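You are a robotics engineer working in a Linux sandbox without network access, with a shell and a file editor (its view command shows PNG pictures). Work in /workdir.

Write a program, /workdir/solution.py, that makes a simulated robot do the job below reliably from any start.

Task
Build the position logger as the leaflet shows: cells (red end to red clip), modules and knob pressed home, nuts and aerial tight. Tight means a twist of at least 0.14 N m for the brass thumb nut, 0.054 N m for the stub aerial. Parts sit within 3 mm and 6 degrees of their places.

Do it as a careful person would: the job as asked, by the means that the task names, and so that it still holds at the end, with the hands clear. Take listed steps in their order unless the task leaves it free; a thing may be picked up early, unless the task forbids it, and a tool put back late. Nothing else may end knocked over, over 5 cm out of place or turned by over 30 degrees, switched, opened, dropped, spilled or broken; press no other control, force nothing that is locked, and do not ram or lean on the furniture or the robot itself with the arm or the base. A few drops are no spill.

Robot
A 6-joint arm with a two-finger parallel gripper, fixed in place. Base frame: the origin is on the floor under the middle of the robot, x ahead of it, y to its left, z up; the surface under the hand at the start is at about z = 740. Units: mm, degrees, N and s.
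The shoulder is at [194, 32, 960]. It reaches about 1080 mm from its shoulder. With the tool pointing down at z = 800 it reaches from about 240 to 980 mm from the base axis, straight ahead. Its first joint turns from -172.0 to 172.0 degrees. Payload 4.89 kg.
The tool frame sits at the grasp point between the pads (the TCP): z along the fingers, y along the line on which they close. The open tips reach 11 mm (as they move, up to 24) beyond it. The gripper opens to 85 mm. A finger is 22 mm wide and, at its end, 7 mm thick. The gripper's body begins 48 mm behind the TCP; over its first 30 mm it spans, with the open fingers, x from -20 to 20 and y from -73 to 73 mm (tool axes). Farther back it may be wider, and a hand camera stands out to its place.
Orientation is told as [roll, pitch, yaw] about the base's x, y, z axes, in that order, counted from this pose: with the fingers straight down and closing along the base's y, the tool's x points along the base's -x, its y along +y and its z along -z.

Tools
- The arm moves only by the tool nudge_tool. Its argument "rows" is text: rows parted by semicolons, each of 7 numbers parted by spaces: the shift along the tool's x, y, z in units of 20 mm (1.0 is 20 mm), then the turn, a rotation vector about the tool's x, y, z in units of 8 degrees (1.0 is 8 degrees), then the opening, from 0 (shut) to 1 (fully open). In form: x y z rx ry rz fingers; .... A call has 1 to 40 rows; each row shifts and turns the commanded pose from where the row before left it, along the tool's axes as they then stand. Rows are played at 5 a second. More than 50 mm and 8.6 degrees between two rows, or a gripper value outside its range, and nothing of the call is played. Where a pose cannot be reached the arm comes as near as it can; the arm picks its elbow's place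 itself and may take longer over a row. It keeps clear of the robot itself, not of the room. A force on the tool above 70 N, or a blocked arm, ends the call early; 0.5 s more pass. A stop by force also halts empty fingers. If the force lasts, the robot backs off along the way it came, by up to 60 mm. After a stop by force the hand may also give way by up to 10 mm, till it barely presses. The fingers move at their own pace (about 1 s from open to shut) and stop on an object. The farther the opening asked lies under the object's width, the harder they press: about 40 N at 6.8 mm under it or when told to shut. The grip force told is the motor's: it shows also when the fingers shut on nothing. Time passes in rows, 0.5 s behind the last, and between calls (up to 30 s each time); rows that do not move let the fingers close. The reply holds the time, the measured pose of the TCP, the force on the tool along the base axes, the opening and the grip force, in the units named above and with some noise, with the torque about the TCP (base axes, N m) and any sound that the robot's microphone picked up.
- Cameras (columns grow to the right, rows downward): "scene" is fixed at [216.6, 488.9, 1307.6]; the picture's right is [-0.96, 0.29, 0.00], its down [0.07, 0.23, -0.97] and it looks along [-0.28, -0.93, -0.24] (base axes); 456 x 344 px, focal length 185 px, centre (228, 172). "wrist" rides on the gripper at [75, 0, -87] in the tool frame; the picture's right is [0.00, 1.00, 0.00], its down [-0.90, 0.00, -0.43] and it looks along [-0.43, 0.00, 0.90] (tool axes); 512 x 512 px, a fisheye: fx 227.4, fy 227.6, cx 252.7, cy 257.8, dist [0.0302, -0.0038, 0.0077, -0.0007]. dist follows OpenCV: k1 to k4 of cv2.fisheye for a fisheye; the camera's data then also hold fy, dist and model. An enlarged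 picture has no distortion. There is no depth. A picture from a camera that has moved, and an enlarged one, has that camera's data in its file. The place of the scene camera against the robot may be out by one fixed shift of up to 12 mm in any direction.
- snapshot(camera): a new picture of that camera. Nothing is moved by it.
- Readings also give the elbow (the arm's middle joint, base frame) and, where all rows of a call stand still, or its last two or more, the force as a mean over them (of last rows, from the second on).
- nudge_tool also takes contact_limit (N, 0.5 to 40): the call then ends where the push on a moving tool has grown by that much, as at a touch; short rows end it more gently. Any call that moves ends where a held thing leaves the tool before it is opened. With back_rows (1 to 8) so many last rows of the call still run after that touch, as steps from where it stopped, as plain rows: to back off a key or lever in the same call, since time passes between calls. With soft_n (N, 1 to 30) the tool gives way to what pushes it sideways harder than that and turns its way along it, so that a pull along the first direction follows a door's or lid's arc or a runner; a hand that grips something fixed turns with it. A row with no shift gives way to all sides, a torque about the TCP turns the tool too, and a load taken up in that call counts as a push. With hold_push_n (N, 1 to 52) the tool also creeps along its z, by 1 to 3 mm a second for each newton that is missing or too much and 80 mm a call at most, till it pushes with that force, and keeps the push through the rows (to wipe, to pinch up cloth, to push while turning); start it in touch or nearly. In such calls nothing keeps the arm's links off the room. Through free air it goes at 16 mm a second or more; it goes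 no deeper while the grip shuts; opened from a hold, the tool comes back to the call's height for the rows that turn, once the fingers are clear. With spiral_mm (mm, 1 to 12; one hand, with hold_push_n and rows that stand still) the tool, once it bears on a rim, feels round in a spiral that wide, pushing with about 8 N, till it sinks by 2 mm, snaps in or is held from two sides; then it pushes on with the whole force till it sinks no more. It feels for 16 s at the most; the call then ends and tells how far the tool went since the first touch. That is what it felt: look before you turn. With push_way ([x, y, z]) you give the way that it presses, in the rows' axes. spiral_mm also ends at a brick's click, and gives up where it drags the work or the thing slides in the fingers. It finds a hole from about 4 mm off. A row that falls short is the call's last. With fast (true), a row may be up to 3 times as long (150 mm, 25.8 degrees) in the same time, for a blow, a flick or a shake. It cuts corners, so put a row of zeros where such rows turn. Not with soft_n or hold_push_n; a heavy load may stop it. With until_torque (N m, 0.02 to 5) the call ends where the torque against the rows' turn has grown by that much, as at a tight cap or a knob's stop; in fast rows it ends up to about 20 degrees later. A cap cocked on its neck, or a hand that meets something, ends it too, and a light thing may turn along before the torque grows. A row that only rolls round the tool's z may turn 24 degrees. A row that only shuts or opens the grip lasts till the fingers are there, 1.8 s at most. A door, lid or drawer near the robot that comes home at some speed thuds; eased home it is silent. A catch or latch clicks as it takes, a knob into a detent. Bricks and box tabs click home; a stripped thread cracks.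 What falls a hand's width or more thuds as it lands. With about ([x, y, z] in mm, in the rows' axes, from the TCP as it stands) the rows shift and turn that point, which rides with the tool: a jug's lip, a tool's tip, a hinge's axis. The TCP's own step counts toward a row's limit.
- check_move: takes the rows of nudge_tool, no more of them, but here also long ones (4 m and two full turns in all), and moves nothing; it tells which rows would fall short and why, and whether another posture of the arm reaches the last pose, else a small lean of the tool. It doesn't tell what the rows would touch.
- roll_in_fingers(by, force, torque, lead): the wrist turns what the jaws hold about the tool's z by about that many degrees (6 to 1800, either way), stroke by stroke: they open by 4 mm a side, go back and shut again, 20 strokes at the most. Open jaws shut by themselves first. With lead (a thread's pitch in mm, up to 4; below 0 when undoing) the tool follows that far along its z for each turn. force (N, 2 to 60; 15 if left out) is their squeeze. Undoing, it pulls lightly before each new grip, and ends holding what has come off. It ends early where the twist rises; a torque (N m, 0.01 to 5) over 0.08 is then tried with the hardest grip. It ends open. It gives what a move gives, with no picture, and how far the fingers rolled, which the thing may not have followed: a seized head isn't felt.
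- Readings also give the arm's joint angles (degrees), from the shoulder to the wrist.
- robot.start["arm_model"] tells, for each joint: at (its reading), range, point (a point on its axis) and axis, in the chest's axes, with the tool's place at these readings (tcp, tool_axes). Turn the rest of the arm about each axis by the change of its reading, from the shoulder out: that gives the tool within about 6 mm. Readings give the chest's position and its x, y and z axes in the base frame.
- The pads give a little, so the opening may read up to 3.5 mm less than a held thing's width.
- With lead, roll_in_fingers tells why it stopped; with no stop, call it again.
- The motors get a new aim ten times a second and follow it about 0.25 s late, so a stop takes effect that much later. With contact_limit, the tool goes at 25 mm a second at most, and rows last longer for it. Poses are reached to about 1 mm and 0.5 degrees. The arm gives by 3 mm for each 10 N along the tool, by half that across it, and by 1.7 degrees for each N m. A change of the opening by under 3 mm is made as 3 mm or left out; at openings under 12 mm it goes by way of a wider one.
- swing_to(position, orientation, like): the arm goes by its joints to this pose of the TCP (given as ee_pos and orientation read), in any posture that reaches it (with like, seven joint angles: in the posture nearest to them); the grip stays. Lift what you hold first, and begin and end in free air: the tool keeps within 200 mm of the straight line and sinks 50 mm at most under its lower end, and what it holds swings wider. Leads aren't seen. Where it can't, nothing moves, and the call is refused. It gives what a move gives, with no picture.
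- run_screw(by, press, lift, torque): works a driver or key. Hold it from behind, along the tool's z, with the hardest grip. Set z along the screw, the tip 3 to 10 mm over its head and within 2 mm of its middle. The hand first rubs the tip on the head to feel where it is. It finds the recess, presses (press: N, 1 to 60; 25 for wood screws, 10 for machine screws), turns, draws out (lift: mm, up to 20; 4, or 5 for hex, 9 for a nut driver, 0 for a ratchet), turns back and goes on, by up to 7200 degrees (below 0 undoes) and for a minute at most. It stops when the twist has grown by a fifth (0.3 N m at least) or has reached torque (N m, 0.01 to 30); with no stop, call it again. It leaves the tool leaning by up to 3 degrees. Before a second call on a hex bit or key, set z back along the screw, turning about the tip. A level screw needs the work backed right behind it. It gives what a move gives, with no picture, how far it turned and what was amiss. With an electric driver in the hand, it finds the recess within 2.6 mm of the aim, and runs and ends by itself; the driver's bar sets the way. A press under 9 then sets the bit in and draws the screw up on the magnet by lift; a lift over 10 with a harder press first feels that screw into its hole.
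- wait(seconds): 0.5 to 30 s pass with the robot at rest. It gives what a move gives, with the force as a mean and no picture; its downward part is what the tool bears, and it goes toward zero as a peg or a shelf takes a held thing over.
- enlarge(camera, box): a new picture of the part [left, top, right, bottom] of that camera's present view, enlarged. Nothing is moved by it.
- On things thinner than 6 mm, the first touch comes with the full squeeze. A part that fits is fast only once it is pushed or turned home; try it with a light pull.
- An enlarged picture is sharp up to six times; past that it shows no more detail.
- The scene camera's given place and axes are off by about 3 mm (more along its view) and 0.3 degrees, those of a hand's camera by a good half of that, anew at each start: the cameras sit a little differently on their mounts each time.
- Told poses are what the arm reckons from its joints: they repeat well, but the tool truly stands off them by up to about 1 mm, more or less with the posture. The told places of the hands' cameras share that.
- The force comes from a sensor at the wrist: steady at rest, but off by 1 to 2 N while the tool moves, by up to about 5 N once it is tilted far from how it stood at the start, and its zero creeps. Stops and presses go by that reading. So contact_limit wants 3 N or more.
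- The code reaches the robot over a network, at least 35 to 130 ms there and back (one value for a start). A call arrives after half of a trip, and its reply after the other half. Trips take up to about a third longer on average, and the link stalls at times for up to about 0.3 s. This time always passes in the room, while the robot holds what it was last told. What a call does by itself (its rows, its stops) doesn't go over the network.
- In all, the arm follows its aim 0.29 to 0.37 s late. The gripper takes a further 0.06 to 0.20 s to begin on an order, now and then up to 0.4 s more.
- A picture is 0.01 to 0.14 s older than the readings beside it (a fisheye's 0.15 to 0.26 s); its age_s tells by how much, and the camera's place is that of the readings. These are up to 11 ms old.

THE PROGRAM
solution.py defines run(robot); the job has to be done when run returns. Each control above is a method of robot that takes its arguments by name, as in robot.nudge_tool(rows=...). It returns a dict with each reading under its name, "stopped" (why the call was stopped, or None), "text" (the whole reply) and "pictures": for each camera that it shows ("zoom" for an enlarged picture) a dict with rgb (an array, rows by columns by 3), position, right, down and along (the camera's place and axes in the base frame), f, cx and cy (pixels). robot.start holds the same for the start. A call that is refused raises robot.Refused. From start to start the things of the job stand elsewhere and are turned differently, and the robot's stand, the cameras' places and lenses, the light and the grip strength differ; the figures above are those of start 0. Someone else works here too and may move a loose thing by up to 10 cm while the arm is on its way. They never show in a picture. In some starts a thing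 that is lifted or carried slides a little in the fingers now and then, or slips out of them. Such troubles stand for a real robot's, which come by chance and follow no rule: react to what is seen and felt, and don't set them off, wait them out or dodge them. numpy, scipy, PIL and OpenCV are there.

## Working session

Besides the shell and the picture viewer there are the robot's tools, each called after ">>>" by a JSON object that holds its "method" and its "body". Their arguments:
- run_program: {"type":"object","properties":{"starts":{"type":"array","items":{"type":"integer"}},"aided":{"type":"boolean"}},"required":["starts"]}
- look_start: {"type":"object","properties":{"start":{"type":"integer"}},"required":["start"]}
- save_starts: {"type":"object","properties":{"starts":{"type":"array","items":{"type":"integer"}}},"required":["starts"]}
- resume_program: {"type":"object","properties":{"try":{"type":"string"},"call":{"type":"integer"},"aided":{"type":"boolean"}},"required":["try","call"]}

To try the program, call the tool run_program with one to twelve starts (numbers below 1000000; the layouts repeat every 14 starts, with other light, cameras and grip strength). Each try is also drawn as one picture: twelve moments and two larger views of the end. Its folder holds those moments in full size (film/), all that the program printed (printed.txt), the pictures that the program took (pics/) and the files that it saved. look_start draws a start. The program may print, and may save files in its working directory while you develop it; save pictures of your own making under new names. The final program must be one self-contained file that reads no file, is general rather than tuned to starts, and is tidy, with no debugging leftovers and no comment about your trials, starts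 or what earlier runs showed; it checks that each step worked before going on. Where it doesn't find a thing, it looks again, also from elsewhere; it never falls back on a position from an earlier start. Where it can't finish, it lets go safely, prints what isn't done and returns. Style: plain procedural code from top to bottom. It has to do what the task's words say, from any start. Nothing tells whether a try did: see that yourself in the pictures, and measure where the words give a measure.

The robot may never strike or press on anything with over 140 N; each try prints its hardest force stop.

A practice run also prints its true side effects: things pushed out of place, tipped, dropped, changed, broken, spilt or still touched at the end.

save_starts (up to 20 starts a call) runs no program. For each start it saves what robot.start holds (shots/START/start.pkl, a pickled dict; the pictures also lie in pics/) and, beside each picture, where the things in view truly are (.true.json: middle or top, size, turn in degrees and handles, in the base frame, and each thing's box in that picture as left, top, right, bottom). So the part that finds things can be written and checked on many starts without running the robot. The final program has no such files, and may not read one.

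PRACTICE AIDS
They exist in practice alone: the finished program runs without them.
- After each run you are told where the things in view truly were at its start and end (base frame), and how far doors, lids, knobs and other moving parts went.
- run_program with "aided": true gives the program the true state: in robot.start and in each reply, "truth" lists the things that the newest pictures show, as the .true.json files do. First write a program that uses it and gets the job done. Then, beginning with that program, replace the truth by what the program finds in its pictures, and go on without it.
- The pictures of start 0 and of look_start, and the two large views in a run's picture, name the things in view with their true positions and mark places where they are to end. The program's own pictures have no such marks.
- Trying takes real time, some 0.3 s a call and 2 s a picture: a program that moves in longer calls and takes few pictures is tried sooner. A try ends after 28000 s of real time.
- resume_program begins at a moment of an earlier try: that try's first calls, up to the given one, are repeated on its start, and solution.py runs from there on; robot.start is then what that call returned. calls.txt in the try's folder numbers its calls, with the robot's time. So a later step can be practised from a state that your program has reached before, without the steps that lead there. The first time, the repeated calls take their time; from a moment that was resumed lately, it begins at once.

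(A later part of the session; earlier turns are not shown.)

```bash
cd /workdir && sed -n 1300,1660p solution.py
```

```text
# ---------------------------------------------------------------- taking and leaving parts
def reach_for(grasp):
    """Brings the open fingers round a part."""
    point, axes = grasp.tool_point, grasp.tool_axes
    out = way_out(axes)
    travel(point + 16 * out, axes, grasp.opening)
    if approach(point + 16 * out, axes, 4, 6) > 3 or approach(point + 0.5 * out, axes, 4, 6) > 2.2:
        raise Trouble("the fingers met something on their way down")
    trim(point, axes)


def pick(part, grasp):
    point, axes = grasp.tool_point, grasp.tool_axes
    S.failed_grasps.append((point, axes))
    reach_for(grasp)
    error = (measured()[0] - point) @ axes * [1, 0, 1]
    set_opening(0)
    if not grasp.width - 4 < S.reading["finger_gap"] < grasp.span + 2:
        raise Trouble("the fingers did not close on the part")
    S.failed_grasps.pop()
    S.held = placed(part.kind, grasp.axes.T, -grasp.point @ grasp.axes - error)
    S.held.width, S.held.taken_at = grasp.width, (point, axes)
    S.loose = [other for other in S.loose if other is not part]
    update_heights()
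    shift(9 * way_out(axes), 3)


def in_hand():
    point, axes = measured()
    return placed(S.held.kind, axes @ S.held.axes, point + axes @ S.held.origin)


def slide_in_fingers():
    """Looks at the held part and puts its place in the fingers right; returns how far it has slid out and turned.

    A pillar, in the fingers' shade, and the clear cover do not show well enough for this."""
    if S.held.kind in ("pillar", "cover"):
        return 0, 0
    (point, axes), expected = measured(), in_hand()
    lens = dict(S.lens, eye=point + axes @ CAMERA, axes=S.camera_axes @ axes.T)
    half = min(int((S.models[expected.kind].radius + 14) * 1.75), 150)
    view = calibrated(zoom(project(lens, expected.middle), half))
    across = np.cross(axes[:, 1], unit(expected.middle - view["eye"]))
    freedom = np.array([[*across, 0, 0, 0], [*axes[:, 1] / 4, 0, 0, 0], [0, 0, 0, *axes[:, 1]]])
    seen = refine(expected.kind, [view], expected.axes, expected.middle, freedom, masked=False)
    aside = (seen.middle - expected.middle) @ across
    turn = Rotation.from_matrix(seen.axes @ expected.axes.T).as_rotvec(degrees=True) @ axes[:, 1]
    slide = aside / (across @ axes[:, 2]) * (abs(aside) > 1.8 and seen.edge > 0.25)
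    turn *= abs(turn) > 8 and seen.edge > 0.4
    S.held.axes = rot(Y, turn) @ S.held.axes
    S.held.origin = (expected.middle - point) @ axes + slide * Z - S.held.axes @ S.models[expected.kind].middle
    return slide, turn


def release():
    """Counts the held part as loose again, where it is now."""
    S.last_moved, S.held = in_hand(), None
    S.loose.append(S.last_moved)
    update_heights()


def let_go():
    """Opens the fingers just enough and rises."""
    width = S.held.width
    release()
    set_opening(width + PLAY)
    shift(8 * Z, 4)


def set_down():
    """Leaves the held part at a free spot, as nearly upright as can be, or the cover where it came from."""
    for tries_left in (4, 3, 2, 1, 0):
        grasp = types.SimpleNamespace(axes=S.held.axes.T[None], point=-(S.held.origin @ S.held.axes)[None],
                                      width=np.array([S.held.width]), cost=np.zeros(1))
        plan = S.held.kind != "cover" and plan_setting_down(S.held.kind, grasp)
        point, axes = plan[2:] if plan else S.held.taken_at
        try:
            travel(point + 8 * Z, axes)
        except OutOfReach:
            if tries_left:
                continue
            point, axes = np.r_[S.point[:2], TABLE], S.axes
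        if any(slide_in_fingers()) and tries_left:
            continue
        height = touch_down(point, axes)
        if height < 8 or not tries_left:
            break
        u, v, _ = on_board(in_hand().middle)
        S.clutter[rectangle(u, v, 40, 40)] = TRAY + height
        update_heights()
    let_go()


def stand_up(part):
    """Moves a part that cannot go straight to its seat to a free spot, turning it upright as far as the hand can."""
    twins = [part]
    if part.kind == "pillar" and part.axes[2, 2] < 0.5:
        twins.append(placed("pillar", part.axes @ rot(X, 180), 2 * part.middle - part.origin))
    plans = []
    for twin in twins:
        part.axes, part.origin = twin.axes, twin.origin
        grasps = possible_grasps(part, False)
        if grasps.cost.min(initial=99) > 4:
            grasps = possible_grasps(part, False, SKEWS)
        plan = len(grasps.cost) and plan_setting_down(part.kind, chosen(grasps, slice(3000)))
        plans += [plan] if plan else []
    if not plans:
        raise Trouble(f"the {part.kind} cannot be taken where it lies")
    pick(part, min(plans, key=lambda plan: plan[0])[1])
    set_down()


def free_the_hand():
    """After trouble: backs off upward, and sets down what is still held."""
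    S.point, S.axes = measured()
    if S.held:
        shift(6 * Z, 2)
        set_down()
    else:
        set_opening(max(S.opening, S.reading["finger_gap"] + PLAY * (S.opening == 0)))
        shift(12 * Z, 4)
        S.point, S.axes = measured()


# ---------------------------------------------------------------- fitting the parts
COVER_LEVEL = BOARD + 24
SEATS = ([("cell", (u - 33, v, 770.5)) for u, v in CELL_SEATS]
         + [(name, (u, v, BOARD)) for name, (u, v, *_) in PADS.items()]
         + [("pillar", (u, v, BOARD)) for u, v in STUDS]
         + [("cover", (0, 0, COVER_LEVEL))]
         + [("nut", (u, v, COVER_LEVEL + 3)) for u, v in STUDS]
         + [("aerial", (*AERIAL_POST, 787)), ("knob", (*PADS["encoder"][:2], 788.3))])
# The seats lie a little off the printed frames, by which the board is measured.
STEPS = [(kind, np.add(seat, (-0.2, -0.4, 0))) for kind, seat in SEATS]
# How far above its seat a part first meets what takes it, how far at most once it has entered, and the push to enter with.
ENTRIES = {"cell": (17, 14, 12), "pillar": (35, 12, 6), "cover": (15, 7.5, 6), "nut": (8, 6.7, 8), "aerial": (7.5, 6.2, 8),
           "knob": (10.5, 7, 12), **{name: (10, 7, 12) for name in PADS}}
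# Lead of the thread in mm, and the twist to tighten it to in N m.
THREADS = {"nut": (0.8, 0.22), "aerial": (0.7, 0.08)}
SLIP_ON = ("pillar", "cover")
# Seconds after which a step is not tried again.
PATIENCE = 1800


def hover(point, axes):
    """Brings the held part just over its seat; returns the tool's place for the seated part."""
    rise = (ENTRIES[S.held.kind][0] + 3) * Z
    travel(point + rise, axes)
    slide, turn = slide_in_fingers()
    if turn:
        raise Trouble("the part has turned in the fingers")
    point = point + slide * Z
    if approach(point + rise, axes, 4, 5) > 6:
        raise Trouble("the part met something above its seat")
    trim(np.r_[point[:2], max(S.point[2], (point + rise)[2])], axes)
    return point


def load():
    """The weight that hangs on the tool at rest."""
    return -act("wait", seconds=1.5)["ft_force"][2]


def enter(point, axes):
    """Sets the held part on its seat under a light push, feeling round for the opening unless it has clearly gone in.

    A part that seems too high gets a light pull: if the board comes along, it is in, and has only slid in the fingers."""
    kind = S.held.kind
    _, entered, force = ENTRIES[kind]
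    for _ in range(2):
        point = hover(point, axes)
        own_weight, S.snapped = load(), False
        on_the_rim = touch_down(point, axes) > entered - 1 and not S.snapped
        push(force, 4, **dict(spiral_mm=4 if kind in SLIP_ON else 3) if on_the_rim else {})
        if S.snapped or measured()[0][2] - point[2] < entered:
            return
        push(1)
        shift(4 * Z, 1)
        if load() > own_weight + 1.3:
            push(force)
            return
    raise Trouble(f"the {kind} did not enter its seat")


def press_with_fingertips(kind, seat, axes):
    """Presses on the top of a part with the shut fingers."""
    top = 9.1 * Z + 33 * S.board_axes[:, 0] if kind == "cell" else S.models[kind].corners[:, 2].max() * Z
    point = world(*seat) + top + fingertip(0) * Z
    travel(point + (ENTRIES[kind][0] + 12) * Z, axes)
    set_opening(0)
    if S.reading["finger_gap"] > 3:
        raise Trouble("the fingers did not shut")
    touch_down(point, axes)
    push(48, 12)
    push(1)
    shift(10 * Z, 5)


def press_home(kind, seat, axes):
    """Presses a cell, a module or the knob that has entered its seat until it snaps."""
    for force in (20, 32):
        if not S.snapped:
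            push(force)
    push(1)
    let_go()
    if not S.snapped:
        press_with_fingertips(kind, seat, axes)


def tighten(kind):
    """Turns the nut or the aerial that is between the fingers until it is tight."""
    lead, torque = THREADS[kind]
    for _ in range(5):
        text = act("roll_in_fingers", by=1800, lead=lead, torque=torque)["text"]
        S.point, S.axes = measured()
        S.opening = S.reading["finger_gap"]
        if "torque asked" in text:
            shift(8 * Z, 4)
            return
        if "nothing" in text:
            break
    raise Trouble(f"the {kind} did not come tight")


def screw_on(kind, point, axes):
    """Tightens a nut or the aerial that has been set on its thread, taking it lower first if it has slid out of the fingers."""
    push(1)
    width, too_high = S.held.width, S.point[2] - point[2] - ENTRIES[kind][1]
    release()
    if too_high > 0:
        set_opening(width + PLAY)
        approach(S.point - (too_high + 1.5) * Z, axes, 2, 5)
    tighten(kind)


def in_seat(kind, seat):
    return placed(kind, S.board_axes @ rot(Y, 90 * (kind == "cell")), world(*seat))


def misplacement(part, goal):
    """How far a part stands from the goal sideways and upward, and how far it is turned."""
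    turned = angle(part.axes.T, goal.axes.T)[2 if part.kind in ROUND_GRIPS else 0:].max()
    return np.linalg.norm((part.middle - goal.middle)[:2]), (part.middle - goal.middle)[2], turned


def seated(kind, seat):
    """Looks whether a part of this kind is in its seat; the clear cover is told by its handle."""
    goal = handle_of(in_seat(kind, seat)) if kind == "cover" else in_seat(kind, seat)
    views = close_views(goal.middle + 6 * Z * (kind == "cover"), 44)
    seen = refine(goal.kind, views, goal.axes, goal.middle)
    aside, above, turned = misplacement(seen, goal)
    return seen.edge > 0.3 and aside < 4.5 and abs(above) < 3 and turned < 6


def has_entered(part, seat):
    """Whether a loose part already stands some way in its seat. What screws on stays upright there only if it has taken."""
    aside, above, turned = misplacement(part, in_seat(part.kind, seat))
    return aside < 4.5 and turned < 10 and (part.kind in THREADS or above < (3 if part.kind in SLIP_ON else ENTRIES[part.kind][1]))


def put_in(part, seat):
    """Brings a part one step nearer to its seat; returns whether it should be in by now."""
    kind, plan = part.kind, plan_seating(part, seat)
    if not plan:
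        stand_up(part)
        return False
    grasp, point, axes = plan
    if has_entered(part, seat):
        if kind in THREADS:
            reach_for(grasp)
            tighten(kind)
        elif kind not in SLIP_ON:
            press_with_fingertips(kind, seat, axes)
        return True
    pick(part, grasp)
    enter(point, axes)
    if kind in THREADS:
        screw_on(kind, point, axes)
    elif kind in SLIP_ON:
        push(1)
        let_go()
    else:
        press_home(kind, seat, axes)
    return True


def fit(kind, seat):
    """Works on one step of the leaflet; returns whether it is done."""
    if S.board_looks is None:
        board_tile()
    S.last_moved = tidied(find(kind, seat))
    if not put_in(S.last_moved, seat):
        return False
    if not seated(kind, seat):
        raise Trouble(f"the {kind} is not in its seat")
    S.loose = [part for part in S.loose if part is not S.last_moved]
    S.fitted.append(in_seat(kind, seat))
    S.board_looks, S.failed_grasps, S.out_of_reach = None, [], []
    update_heights()
    return True


def persist(work, *arguments):
    """Repeats a piece of work until it is done, freeing the hand after each trouble; returns whether it got done."""
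    troubles, hand_free, deadline = 0, True, S.reading["time"] + PATIENCE
    while troubles < 12 and S.reading["time"] < deadline:
        try:
            if not hand_free:
                free_the_hand()
            hand_free = True
            if work(*arguments):
                return True
        except Trouble as trouble:
            print(f"Trying again: {trouble}")
            troubles, hand_free = troubles + 1, False
    return False


def withdraw():
    """Leaves the hand empty and well above the work."""
    with suppress(Trouble):
        free_the_hand()
    with suppress(Trouble):
        shift(max(920 - S.point[2], 0) * Z, 20)


def prepare(robot):
    S.robot, S.reading, S.lens = robot, robot.start, robot.start["pictures"]["wrist"]
    S.point, S.axes = measured()
    S.opening, S.held, S.snapped = FULL_OPENING, None, False
    S.last_moved, S.board_looks, S.survey_due = None, None, True
    S.failed_grasps, S.out_of_reach = [], []
    S.mount, S.camera_shift = np.zeros(6), S.lens["position"] - S.point - S.axes @ CAMERA
    S.camera_axes = np.array([S.lens["right"], S.lens["down"], S.lens["along"]]) @ S.axes
    S.paints = {name: paint_table(palette) for name, palette in PAINTS.items()}
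    S.models = {kind: build_model(solids) for kind, solids in SOLIDS.items()}
    S.kinds, S.loose, S.fitted = [kind for kind, _ in STEPS], [], []
    S.kit = kit_heights()
    S.board_area = grown((S.kit >= BOARD) & rectangle(0, 0, 240, 170), 5)
    S.clutter = np.clip(TABLE + 1.1 * (GRID_V - LEAFLET_FOOT), 812, 1020).astype(np.float32)
    update_heights()


def run(robot):
    prepare(robot)
    done = 0
    if persist(locate_board):
        while done < len(STEPS) and persist(fit, *STEPS[done]):
            done += 1
    withdraw()
    if done < len(STEPS):
        print("Not done:", ", ".join(kind for kind, _ in STEPS[done:]))
    else:
        print("The position logger is built.")
```

```bash
cd /workdir && cat build.py && cat src/z_dev.py && awk 'length>120' solution.py | wc -l; awk 'length>130' solution.py | wc -l; python -c "import black" ; python -c "import autopep8"; python -c "import yapf"; grep -n '#D\|#F' src/*.py | cut -c1-200
```

```text
import sys,glob,re
final='final' in sys.argv
out=[]
for f in sorted(glob.glob('/workdir/src/[a-y]_*.py')):
    for l in open(f).read().split('\n')[:-1]:
        if final:
            if l.rstrip().endswith('#D'): continue
            l=l.replace('#F ','')
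        out.append(l)
s='\n'.join(out)+'\n'
if not final:
    s+=open('/workdir/src/z_dev.py').read()
    for a in sys.argv[1:]: s+=a+'\n'
open('/workdir/solution.py','w').write(s)
compile(s,'s','exec'); print(len(out),'lines')


# ---------------------------------------------------------------- DEV ONLY
import pickle, time, os
np.set_printoptions(precision=2, suppress=True, linewidth=200)
DEV = types.SimpleNamespace(out=None, calls=0, pics=0, t0=time.time(), log=[])
RESUME, LAST_STEP = None, 99


def note(*args, keep=None):
    if DEV.out is None:
        DEV.out = open("out.txt", "w")
    tag = ""
    if keep and len(keep) == 2:
        views, pose = keep
        m, ims = S.models[pose.kind], []
        for view in views:
            c = project(view, pose.middle); half = min((m.radius + 10) * view["f"] / np.linalg.norm(pose.middle - view["eye"]), 256); k = 150 / half
            im = cv2.warpAffine(view["rgb"][:, :, ::-1].copy(), np.array([[k, 0, 150 - k * c[0]], [0, k, 150 - k * c[1]]]), (300, 300), flags=cv2.INTER_CUBIC)
            e = visible(m, unit(view["eye"] - pose.middle) @ pose.axes)[1] > 0
            for p in ((project(view, m.edges[e] @ pose.axes.T + pose.origin) - c) * k + 150)[::2]:
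                cv2.circle(im, (int(p[0] * 4), int(p[1] * 4)), 3, (255, 0, 255), -1, cv2.LINE_AA, 2)
            ims.append(im)
        DEV.pics += 1; tag = f"[o{DEV.pics:03d}]"
        cv2.imwrite(f"o{DEV.pics:03d}.jpg", np.hstack(ims))
        DEV.log.append((DEV.calls, args[0], [{k: v for k, v in view.items() if k not in ("rgb", "colours")} for view in views], vars(pose).copy(), S.held and vars(S.held).copy(), measured()))
    elif keep:
        cv2.imwrite(f"map{DEV.calls}.png", np.clip((S.heights[::-1] - 735) * 3, 0, 255).astype(np.uint8))
    if args[0] in ("END", "TROUBLE"):
        pickle.dump(DEV.log, open("fits.pkl", "wb"))
    print(f"{DEV.calls} {S.reading['time']:.0f}s", *[f"{a:.2f}" if isinstance(a, (float, np.floating)) else a for a in args], tag, file=DEV.out, flush=True)


def describe(p):
    return f"{p.kind} {on_board(p.middle).round(1)} tilt {angle(p.axes[:, 2], Z):.0f} s{p.score:.0f} e{p.edge:.2f} c{p.colour:.2f} lead {p.lead:.0f}"


def state(tag, point):
    r = S.reading
    extra = [l[:110] for l in r["text"].split("\n") if l.startswith(("heard", "stopped", "the tool went", "fingers rolled"))]
    note("  ", tag, (measured()[0] - point) @ S.board_axes, "F", r["ft_force"], "gap", r["finger_gap"], *[l for l in extra if "changed by as much" not in l])


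def logged(robot):
    class Proxy:
        start, Refused = robot.start, robot.Refused

        def __getattr__(self, name):
            def call(**kw):
                DEV.calls += 1
                r = getattr(robot, name)(**kw)
                if "ee_pos" in r and (r["stopped"] and "as much as was asked" not in r["stopped"] and "spiral_mm" not in kw or "heard" in r["text"] and "snap" not in r["text"]):
                    note("!!", name, r["stopped"], [l for l in r["text"].split("\n") if "heard" in l], on_board(np.array(r["ee_pos"])), r["ft_force"], r["finger_gap"])
                if "ee_pos" in r and name == "nudge_tool" and len(kw) == 1 and "out of reach" not in r["text"] and not r["stopped"] and np.linalg.norm(S.point - r["ee_pos"]) > 4:
                    note("!! off", S.point - r["ee_pos"], r["joint angles"])
                return r
            return call
    return Proxy()


KEEP = "out_of_reach mount camera_shift camera_axes board board_origin board_axes white_balance loose fitted clutter lens point axes opening".split()


def checkpoint(done):
    note("STEP", done, STEPS[done][0], f"real {time.time() - DEV.t0:.0f}")
    kept = {k: getattr(S, k) for k in KEEP}
    kept["lens"] = {k: v for k, v in S.lens.items() if k != "rgb"}
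    kept["clutter"] = cv2.imencode(".png", S.clutter.astype(np.uint16))[1]
    pickle.dump((kept, DEV.calls), open(f"step{done}.pkl", "wb"))
    pickle.dump(DEV.log, open("fits.pkl", "wb"))
    return done <= LAST_STEP


def resume():
    if not RESUME:
        return 0
    kept, DEV.calls = pickle.load(open(f"/workdir/runs/{RESUME[0]}/step{RESUME[1]}.pkl", "rb"))
    kept["clutter"] = cv2.imdecode(kept["clutter"], -1).astype(np.float32)
    vars(S).update(kept)
    S.last_moved, S.survey_due = None, not S.loose
    update_heights()
    return RESUME[1]
44
12
src/f_arm.py:131:        note("!! short", short.string[short.start():].split("\n")[0], reply["joint angles"])  #D
src/f_arm.py:206:        note("!! check", bulge, len(poses), verdict[:150], posture(point, axes)[0].round())  #D
src/g_survey.py:21:            note("sighting", camera, score, x, y)  #D
src/g_survey.py:34:    note("board", score, x, y, yaw)  #D
src/g_survey.py:43:    note("board", share, S.board, S.mount)  #D
src/g_survey.py:141:    note("cover twins", [(round(t.score), round(t.edge, 2)) for t in twins], (handle.middle - cover.middle) @ cover.axes, keep=(views, cover))  #D
src/g_survey.py:151:    note("identify", on_board(middle), describe(pose), keep=(views, pose))  #D
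src/g_survey.py:196:        note("survey", len(tried), missing_kinds(), keep=(tiles,))  #D
src/h_handling.py:153:            note("set down: tilt", tilt[g, lean], "lean", leans[lean], "room", room[g, lean], "at", on_board(spots[rank[best]]))  #D
src/h_handling.py:181:        state("met", point)  #D
src/h_handling.py:188:    note("pick lean", angle(axes[:, 2], -Z), "width", grasp.width, "opening", grasp.opening, "cost", grasp.cost, "grasp", grasp.point)  #D
src/h_handling.py:193:    note("gap", S.reading["finger_gap"], "F", S.reading["ft_force"])  #D
src/h_handling.py:224:    note("in hand", expected.kind, "slide", aside, "y", (seen.middle - expected.middle) @ axes[:, 1], "turn", turn, "edge", seen.edge, "gap", S.reading["finger_gap"], keep=([view
src/h_handling.py:263:        note("down", height, S.reading["stopped"] and "touch", S.reading["ft_force"])  #D
src/i_job.py:52:        state(f"touch w{own_weight:.2f}", point)  #D
src/i_job.py:54:        state("spiral" if on_the_rim else "light", point)  #D
src/i_job.py:55:        S.dev_point = point  #D
src/i_job.py:61:            state("HOLDS", point)  #D
src/i_job.py:64:        state("free", point)  #D
src/i_job.py:77:    state("tips touch", point)  #D
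src/i_job.py:79:    state("tips push", point)  #D
src/i_job.py:89:            state(f"push {force}", S.dev_point)  #D
src/i_job.py:91:    state("unload", S.dev_point)  #D
src/i_job.py:104:        note("roll", on_board(S.point), S.opening, [l for l in text.split("\n") if "roll" in l or "twist" in l or "heard" in l or "stopped" in l])  #D
src/i_job.py:116:    state("unload", S.dev_point)  #D
src/i_job.py:122:        state("lower", point)  #D
src/i_job.py:142:    note("seated", kind, (seen.middle - goal.middle) @ S.board_axes, "turned", turned, "edge", seen.edge, "col", seen.colour, "snap", S.snapped, keep=(views, seen))  #D
src/i_job.py:160:        note("has entered")  #D
src/i_job.py:207:            note("TROUBLE", trouble)  #D
src/i_job.py:218:    with suppress(Trouble):  #D
src/i_job.py:219:        look(world(0, 0, BOARD), 300, S.board[3] + 90, 15, 150)  #D
src/i_job.py:240:    robot = logged(robot)  #D
src/i_job.py:243:    done = resume()  #D
src/i_job.py:244:    if done or persist(locate_board):  #D
src/i_job.py:245:    #F if persist(locate_board):
src/i_job.py:246:        while done < len(STEPS) and checkpoint(done) and persist(fit, *STEPS[done]):  #D
src/i_job.py:247:        #F while done < len(STEPS) and persist(fit, *STEPS[done]):
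src/i_job.py:250:    note("END", done)  #DTraceback (most recent call last):
  File "<string>", line 1, in <module>
    import black
ModuleNotFoundError: No module named 'black'
Traceback (most recent call last):
  File "<string>", line 1, in <module>
    import autopep8
ModuleNotFoundError: No module named 'autopep8'
Traceback (most recent call last):
  File "<string>", line 1, in <module>
    import yapf
ModuleNotFoundError: No module named 'yapf'
```

```bash
cd /workdir && cp solution.py v/final_before_tidy.py && grep -nE '.{121,}' src/[a-y]_*.py | grep -v '#D$'
```

```text
src/a_geometry.py:28:PLUGS = {"radio": 15.3, "receiver": 17.8, "compass": 12.8, "controller": 25.5, "encoder": 20.3, "screen": 22.9, "charger": 15.3}
src/d_models.py:47:    "compass": module("compass", 14.3, box(0, 2.5, 12, 12.7, 4.2, 4.2, "black"), box(6, 7, 12, 12.8, 1.6, 2.8, "black")),
src/d_models.py:58:    "nut": [rod(0, 0, 5, 14, 19.1, "brass glare", "brass", "brass glare", facets=24), rod(0, 0, 0, 5, 10.3, "brass glare"), *bore(14, 4.6)],
src/d_models.py:60:    "aerial": [rod(0, 0, 0, 12, 13.5, "brass glare", "brass"), rod(0, 0, 12, 27, 12.5, "black"), rod(0, 0, 27, 57, 9, "black")],
src/d_models.py:61:    "handle": [box(0, 0, 14.5, 23.5, 59.5, 13.5, "black"), box(-24, 0, 3, 14.5, 9.5, 9.5, "black"), box(24, 0, 3, 14.5, 9.5, 9.5, "black")],
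src/d_models.py:104:    model = types.SimpleNamespace(hulls=hulls, corners=corners, middle=Z * corners[:, 2].max() / 2, round=len(solids[0][0]) > 4)
src/d_models.py:125:    return weights[:len(model.points)], weights[len(model.points):] * np.linalg.norm(np.cross(model.tangents, sight), axis=1)
src/e_fit.py:35:    bare = (around.max(-1) > 95) & (np.minimum(np.linalg.norm(hues, axis=-1), np.linalg.norm(hues - TABLE_HUE, axis=-1)) < 0.3)
src/e_fit.py:84:                column, row = (np.clip(a / z * np.float32(patch.f) + patch.size / 2, 0, patch.size - 1).astype(np.int32) for a in (x, y))
src/e_fit.py:124:        if all(abs(axes[i] - axes[j])[:, columns].max() > 0.25 or np.linalg.norm(middles[i] - middles[j]) > 4 for j in kept):
src/e_fit.py:169:    disc = np.array([[1.5 + x, 1 + y, 16.1] for x in np.linspace(-1.2, 1.2, 13) for y in np.linspace(-1.2, 1.2, 13) if np.hypot(x, y) < 1.25])
src/f_arm.py:20:                  + [(x, back, thick, through) for back, thick in ((4, 7), (9, 7), (15, 10), (22, 13), (30, 15), (39, 23), (48, 31))
src/f_arm.py:54:    good = ((joints > JOINT_RANGES[0]) & (joints < JOINT_RANGES[1])).all(-1) & (posture(points + 60 * Z, axes)[0][..., 2] > 5)
src/f_arm.py:58:    return good & ((wrist[..., 2] > 860) & (height_over(S.wide_heights, wrist) > 70) & (on_board(wrist)[..., 1] < 210)).all(-1)
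src/f_arm.py:120:        rows.append(" ".join(f"{value:.5f}" for value in (*(end - start) @ before / 20, *turn / 8, S.opening / FULL_OPENING)))
src/f_arm.py:173:    """A way to the pose over everything between, bulging outward; it ends as much above the pose as is needed to be clear."""
src/f_arm.py:175:    count = int(max((np.linalg.norm(point - S.point) + 2 * bulge) / travel_step(), np.nan_to_num(abs(end - start)).max() / 8)) + 2
src/g_survey.py:22:            if score > 0.62 or any(score + other > 0.9 and np.hypot(x - ox, y - oy) < 50 for other, ox, oy in sightings):
src/g_survey.py:139:    twins = [refine("cover", views, turn, handle.middle - turn @ [*HANDLE, 0], planar) for turn in (level, level @ rot(Z, 180))]
src/g_survey.py:172:    for second, (columns, rows) in enumerate(((range(-220, 341, 140), (-200, -65, 70)), (range(-330, 421, 125), (110, -10, -130, -230)))):
src/g_survey.py:177:        S.loose = [part for part in S.loose if any((tile.found & outline_in(tile.view, part)).sum() > 40 for tile in tiles + [board])]
src/g_survey.py:207:    """A loose part of this kind, freshly measured: one at the seat, last moved or on the board, else an upright one near it."""
src/h_handling.py:5:ROUND_GRIPS = {"cell": (18.3, 20, 44), "pillar": (10.5, 0, 24), "nut": (19.1, 5, 14), "knob": (17.2, 0, 16), "aerial": (13.3, 0, 24)}
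src/h_handling.py:7:SEATING_DEPTHS = {"cell": (6, 4), "pillar": (3, -2), "nut": (5, 3), "knob": (3.5, 0), "aerial": (7.5, 5), "cover": (8, 6)}
src/h_handling.py:21:    lines = [(way, diameter, (low + high) / 2 * Z, (high - low) / 2 * Z, 0) for way in rot(Z, np.arange(0, 360, 15)) @ Y]
src/h_handling.py:43:    slant = Rotation.from_rotvec(skew[0] * unit(half) + skew[1] * np.cross(closing, unit(half)), degrees=True).as_matrix()
src/h_handling.py:57:    grasps = types.SimpleNamespace(axes=axes, point=middle + offset, cost=cost[keep], tool_axes=part.axes @ slant @ axes,
src/h_handling.py:68:    rooms = [np.minimum(gauge(points, axes, span), gauge(points + 10 * way_out(axes), axes, span)) for gauge in (clearance, tight_clearance)]
src/h_handling.py:76:        depths, shifts = SEATING_DEPTHS.get(part.kind, (7.2, 5.2, 3.3)), (0, -4, 4) if part.kind in (*PADS, "cell") else (0,)
src/h_handling.py:81:    families = [vars(grasps_along(part, line, skew, *choices)) for line in grip_lines(part.kind, seating) for skew in skews]
src/h_handling.py:82:    grasps = types.SimpleNamespace(**{name: np.concatenate([family[name] for family in families]) for name in families[0]})
src/h_handling.py:85:    room, tight, crowded = np.hstack([room_round(chosen(grasps, batch)) for batch in np.array_split(np.arange(len(points)), 20)])
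src/h_handling.py:87:    grasps.cost += 4 * (room <= 0) + np.maximum(2.5 - np.where(room > 0, room, tight), 0) + 0.6 * crowded + effort(points, axes) / 250
src/h_handling.py:117:    room = cv2.distanceTransform((S.near_heights == TRAY).astype(np.uint8) & rectangle(0, -55, 590, 270), cv2.DIST_L2, 5)
src/h_handling.py:131:    A module that lay on its face is let go on its edge, a few mm up if the fingers need the room, to tip onto its plug."""
src/h_handling.py:136:    room = tcp_height + np.minimum((finger_points(grasps.width) @ level[:, 2].T).min(1), (BODY @ level[:, 2].T).min(0) - 2)
src/h_handling.py:138:    cost = np.interp(tilt, [0, 7.5, 16, 30, 82, 90, 100, 120, 180], [0, 2.5, 5, 14, 16, 18, 26, 32, 50]) + grasps.cost[:, None]
src/h_handling.py:151:            awkward = 25 * rank + abs(joints[:, 5]) / 3 + abs(joints[:, 4] - 90) / 3 + 150 * abs(outward + 0.2) * (tilt[g, lean] > 25)
src/i_job.py:13:# How far above its seat a part first meets what takes it, how far at most once it has entered, and the push to enter with.
src/i_job.py:14:ENTRIES = {"cell": (17, 14, 12), "pillar": (35, 12, 6), "cover": (15, 7.5, 6), "nut": (8, 6.7, 8), "aerial": (7.5, 6.2, 8),
src/i_job.py:45:    A part that seems too high gets a light pull: if the board comes along, it is in, and has only slid in the fingers."""
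src/i_job.py:114:    """Tightens a nut or the aerial that has been set on its thread, taking it lower first if it has slid out of the fingers."""
src/i_job.py:147:    """Whether a loose part already stands some way in its seat. What screws on stays upright there only if it has taken."""
src/i_job.py:149:    return aside < 4.5 and turned < 10 and (part.kind in THREADS or above < (3 if part.kind in SLIP_ON else ENTRIES[part.kind][1]))
```

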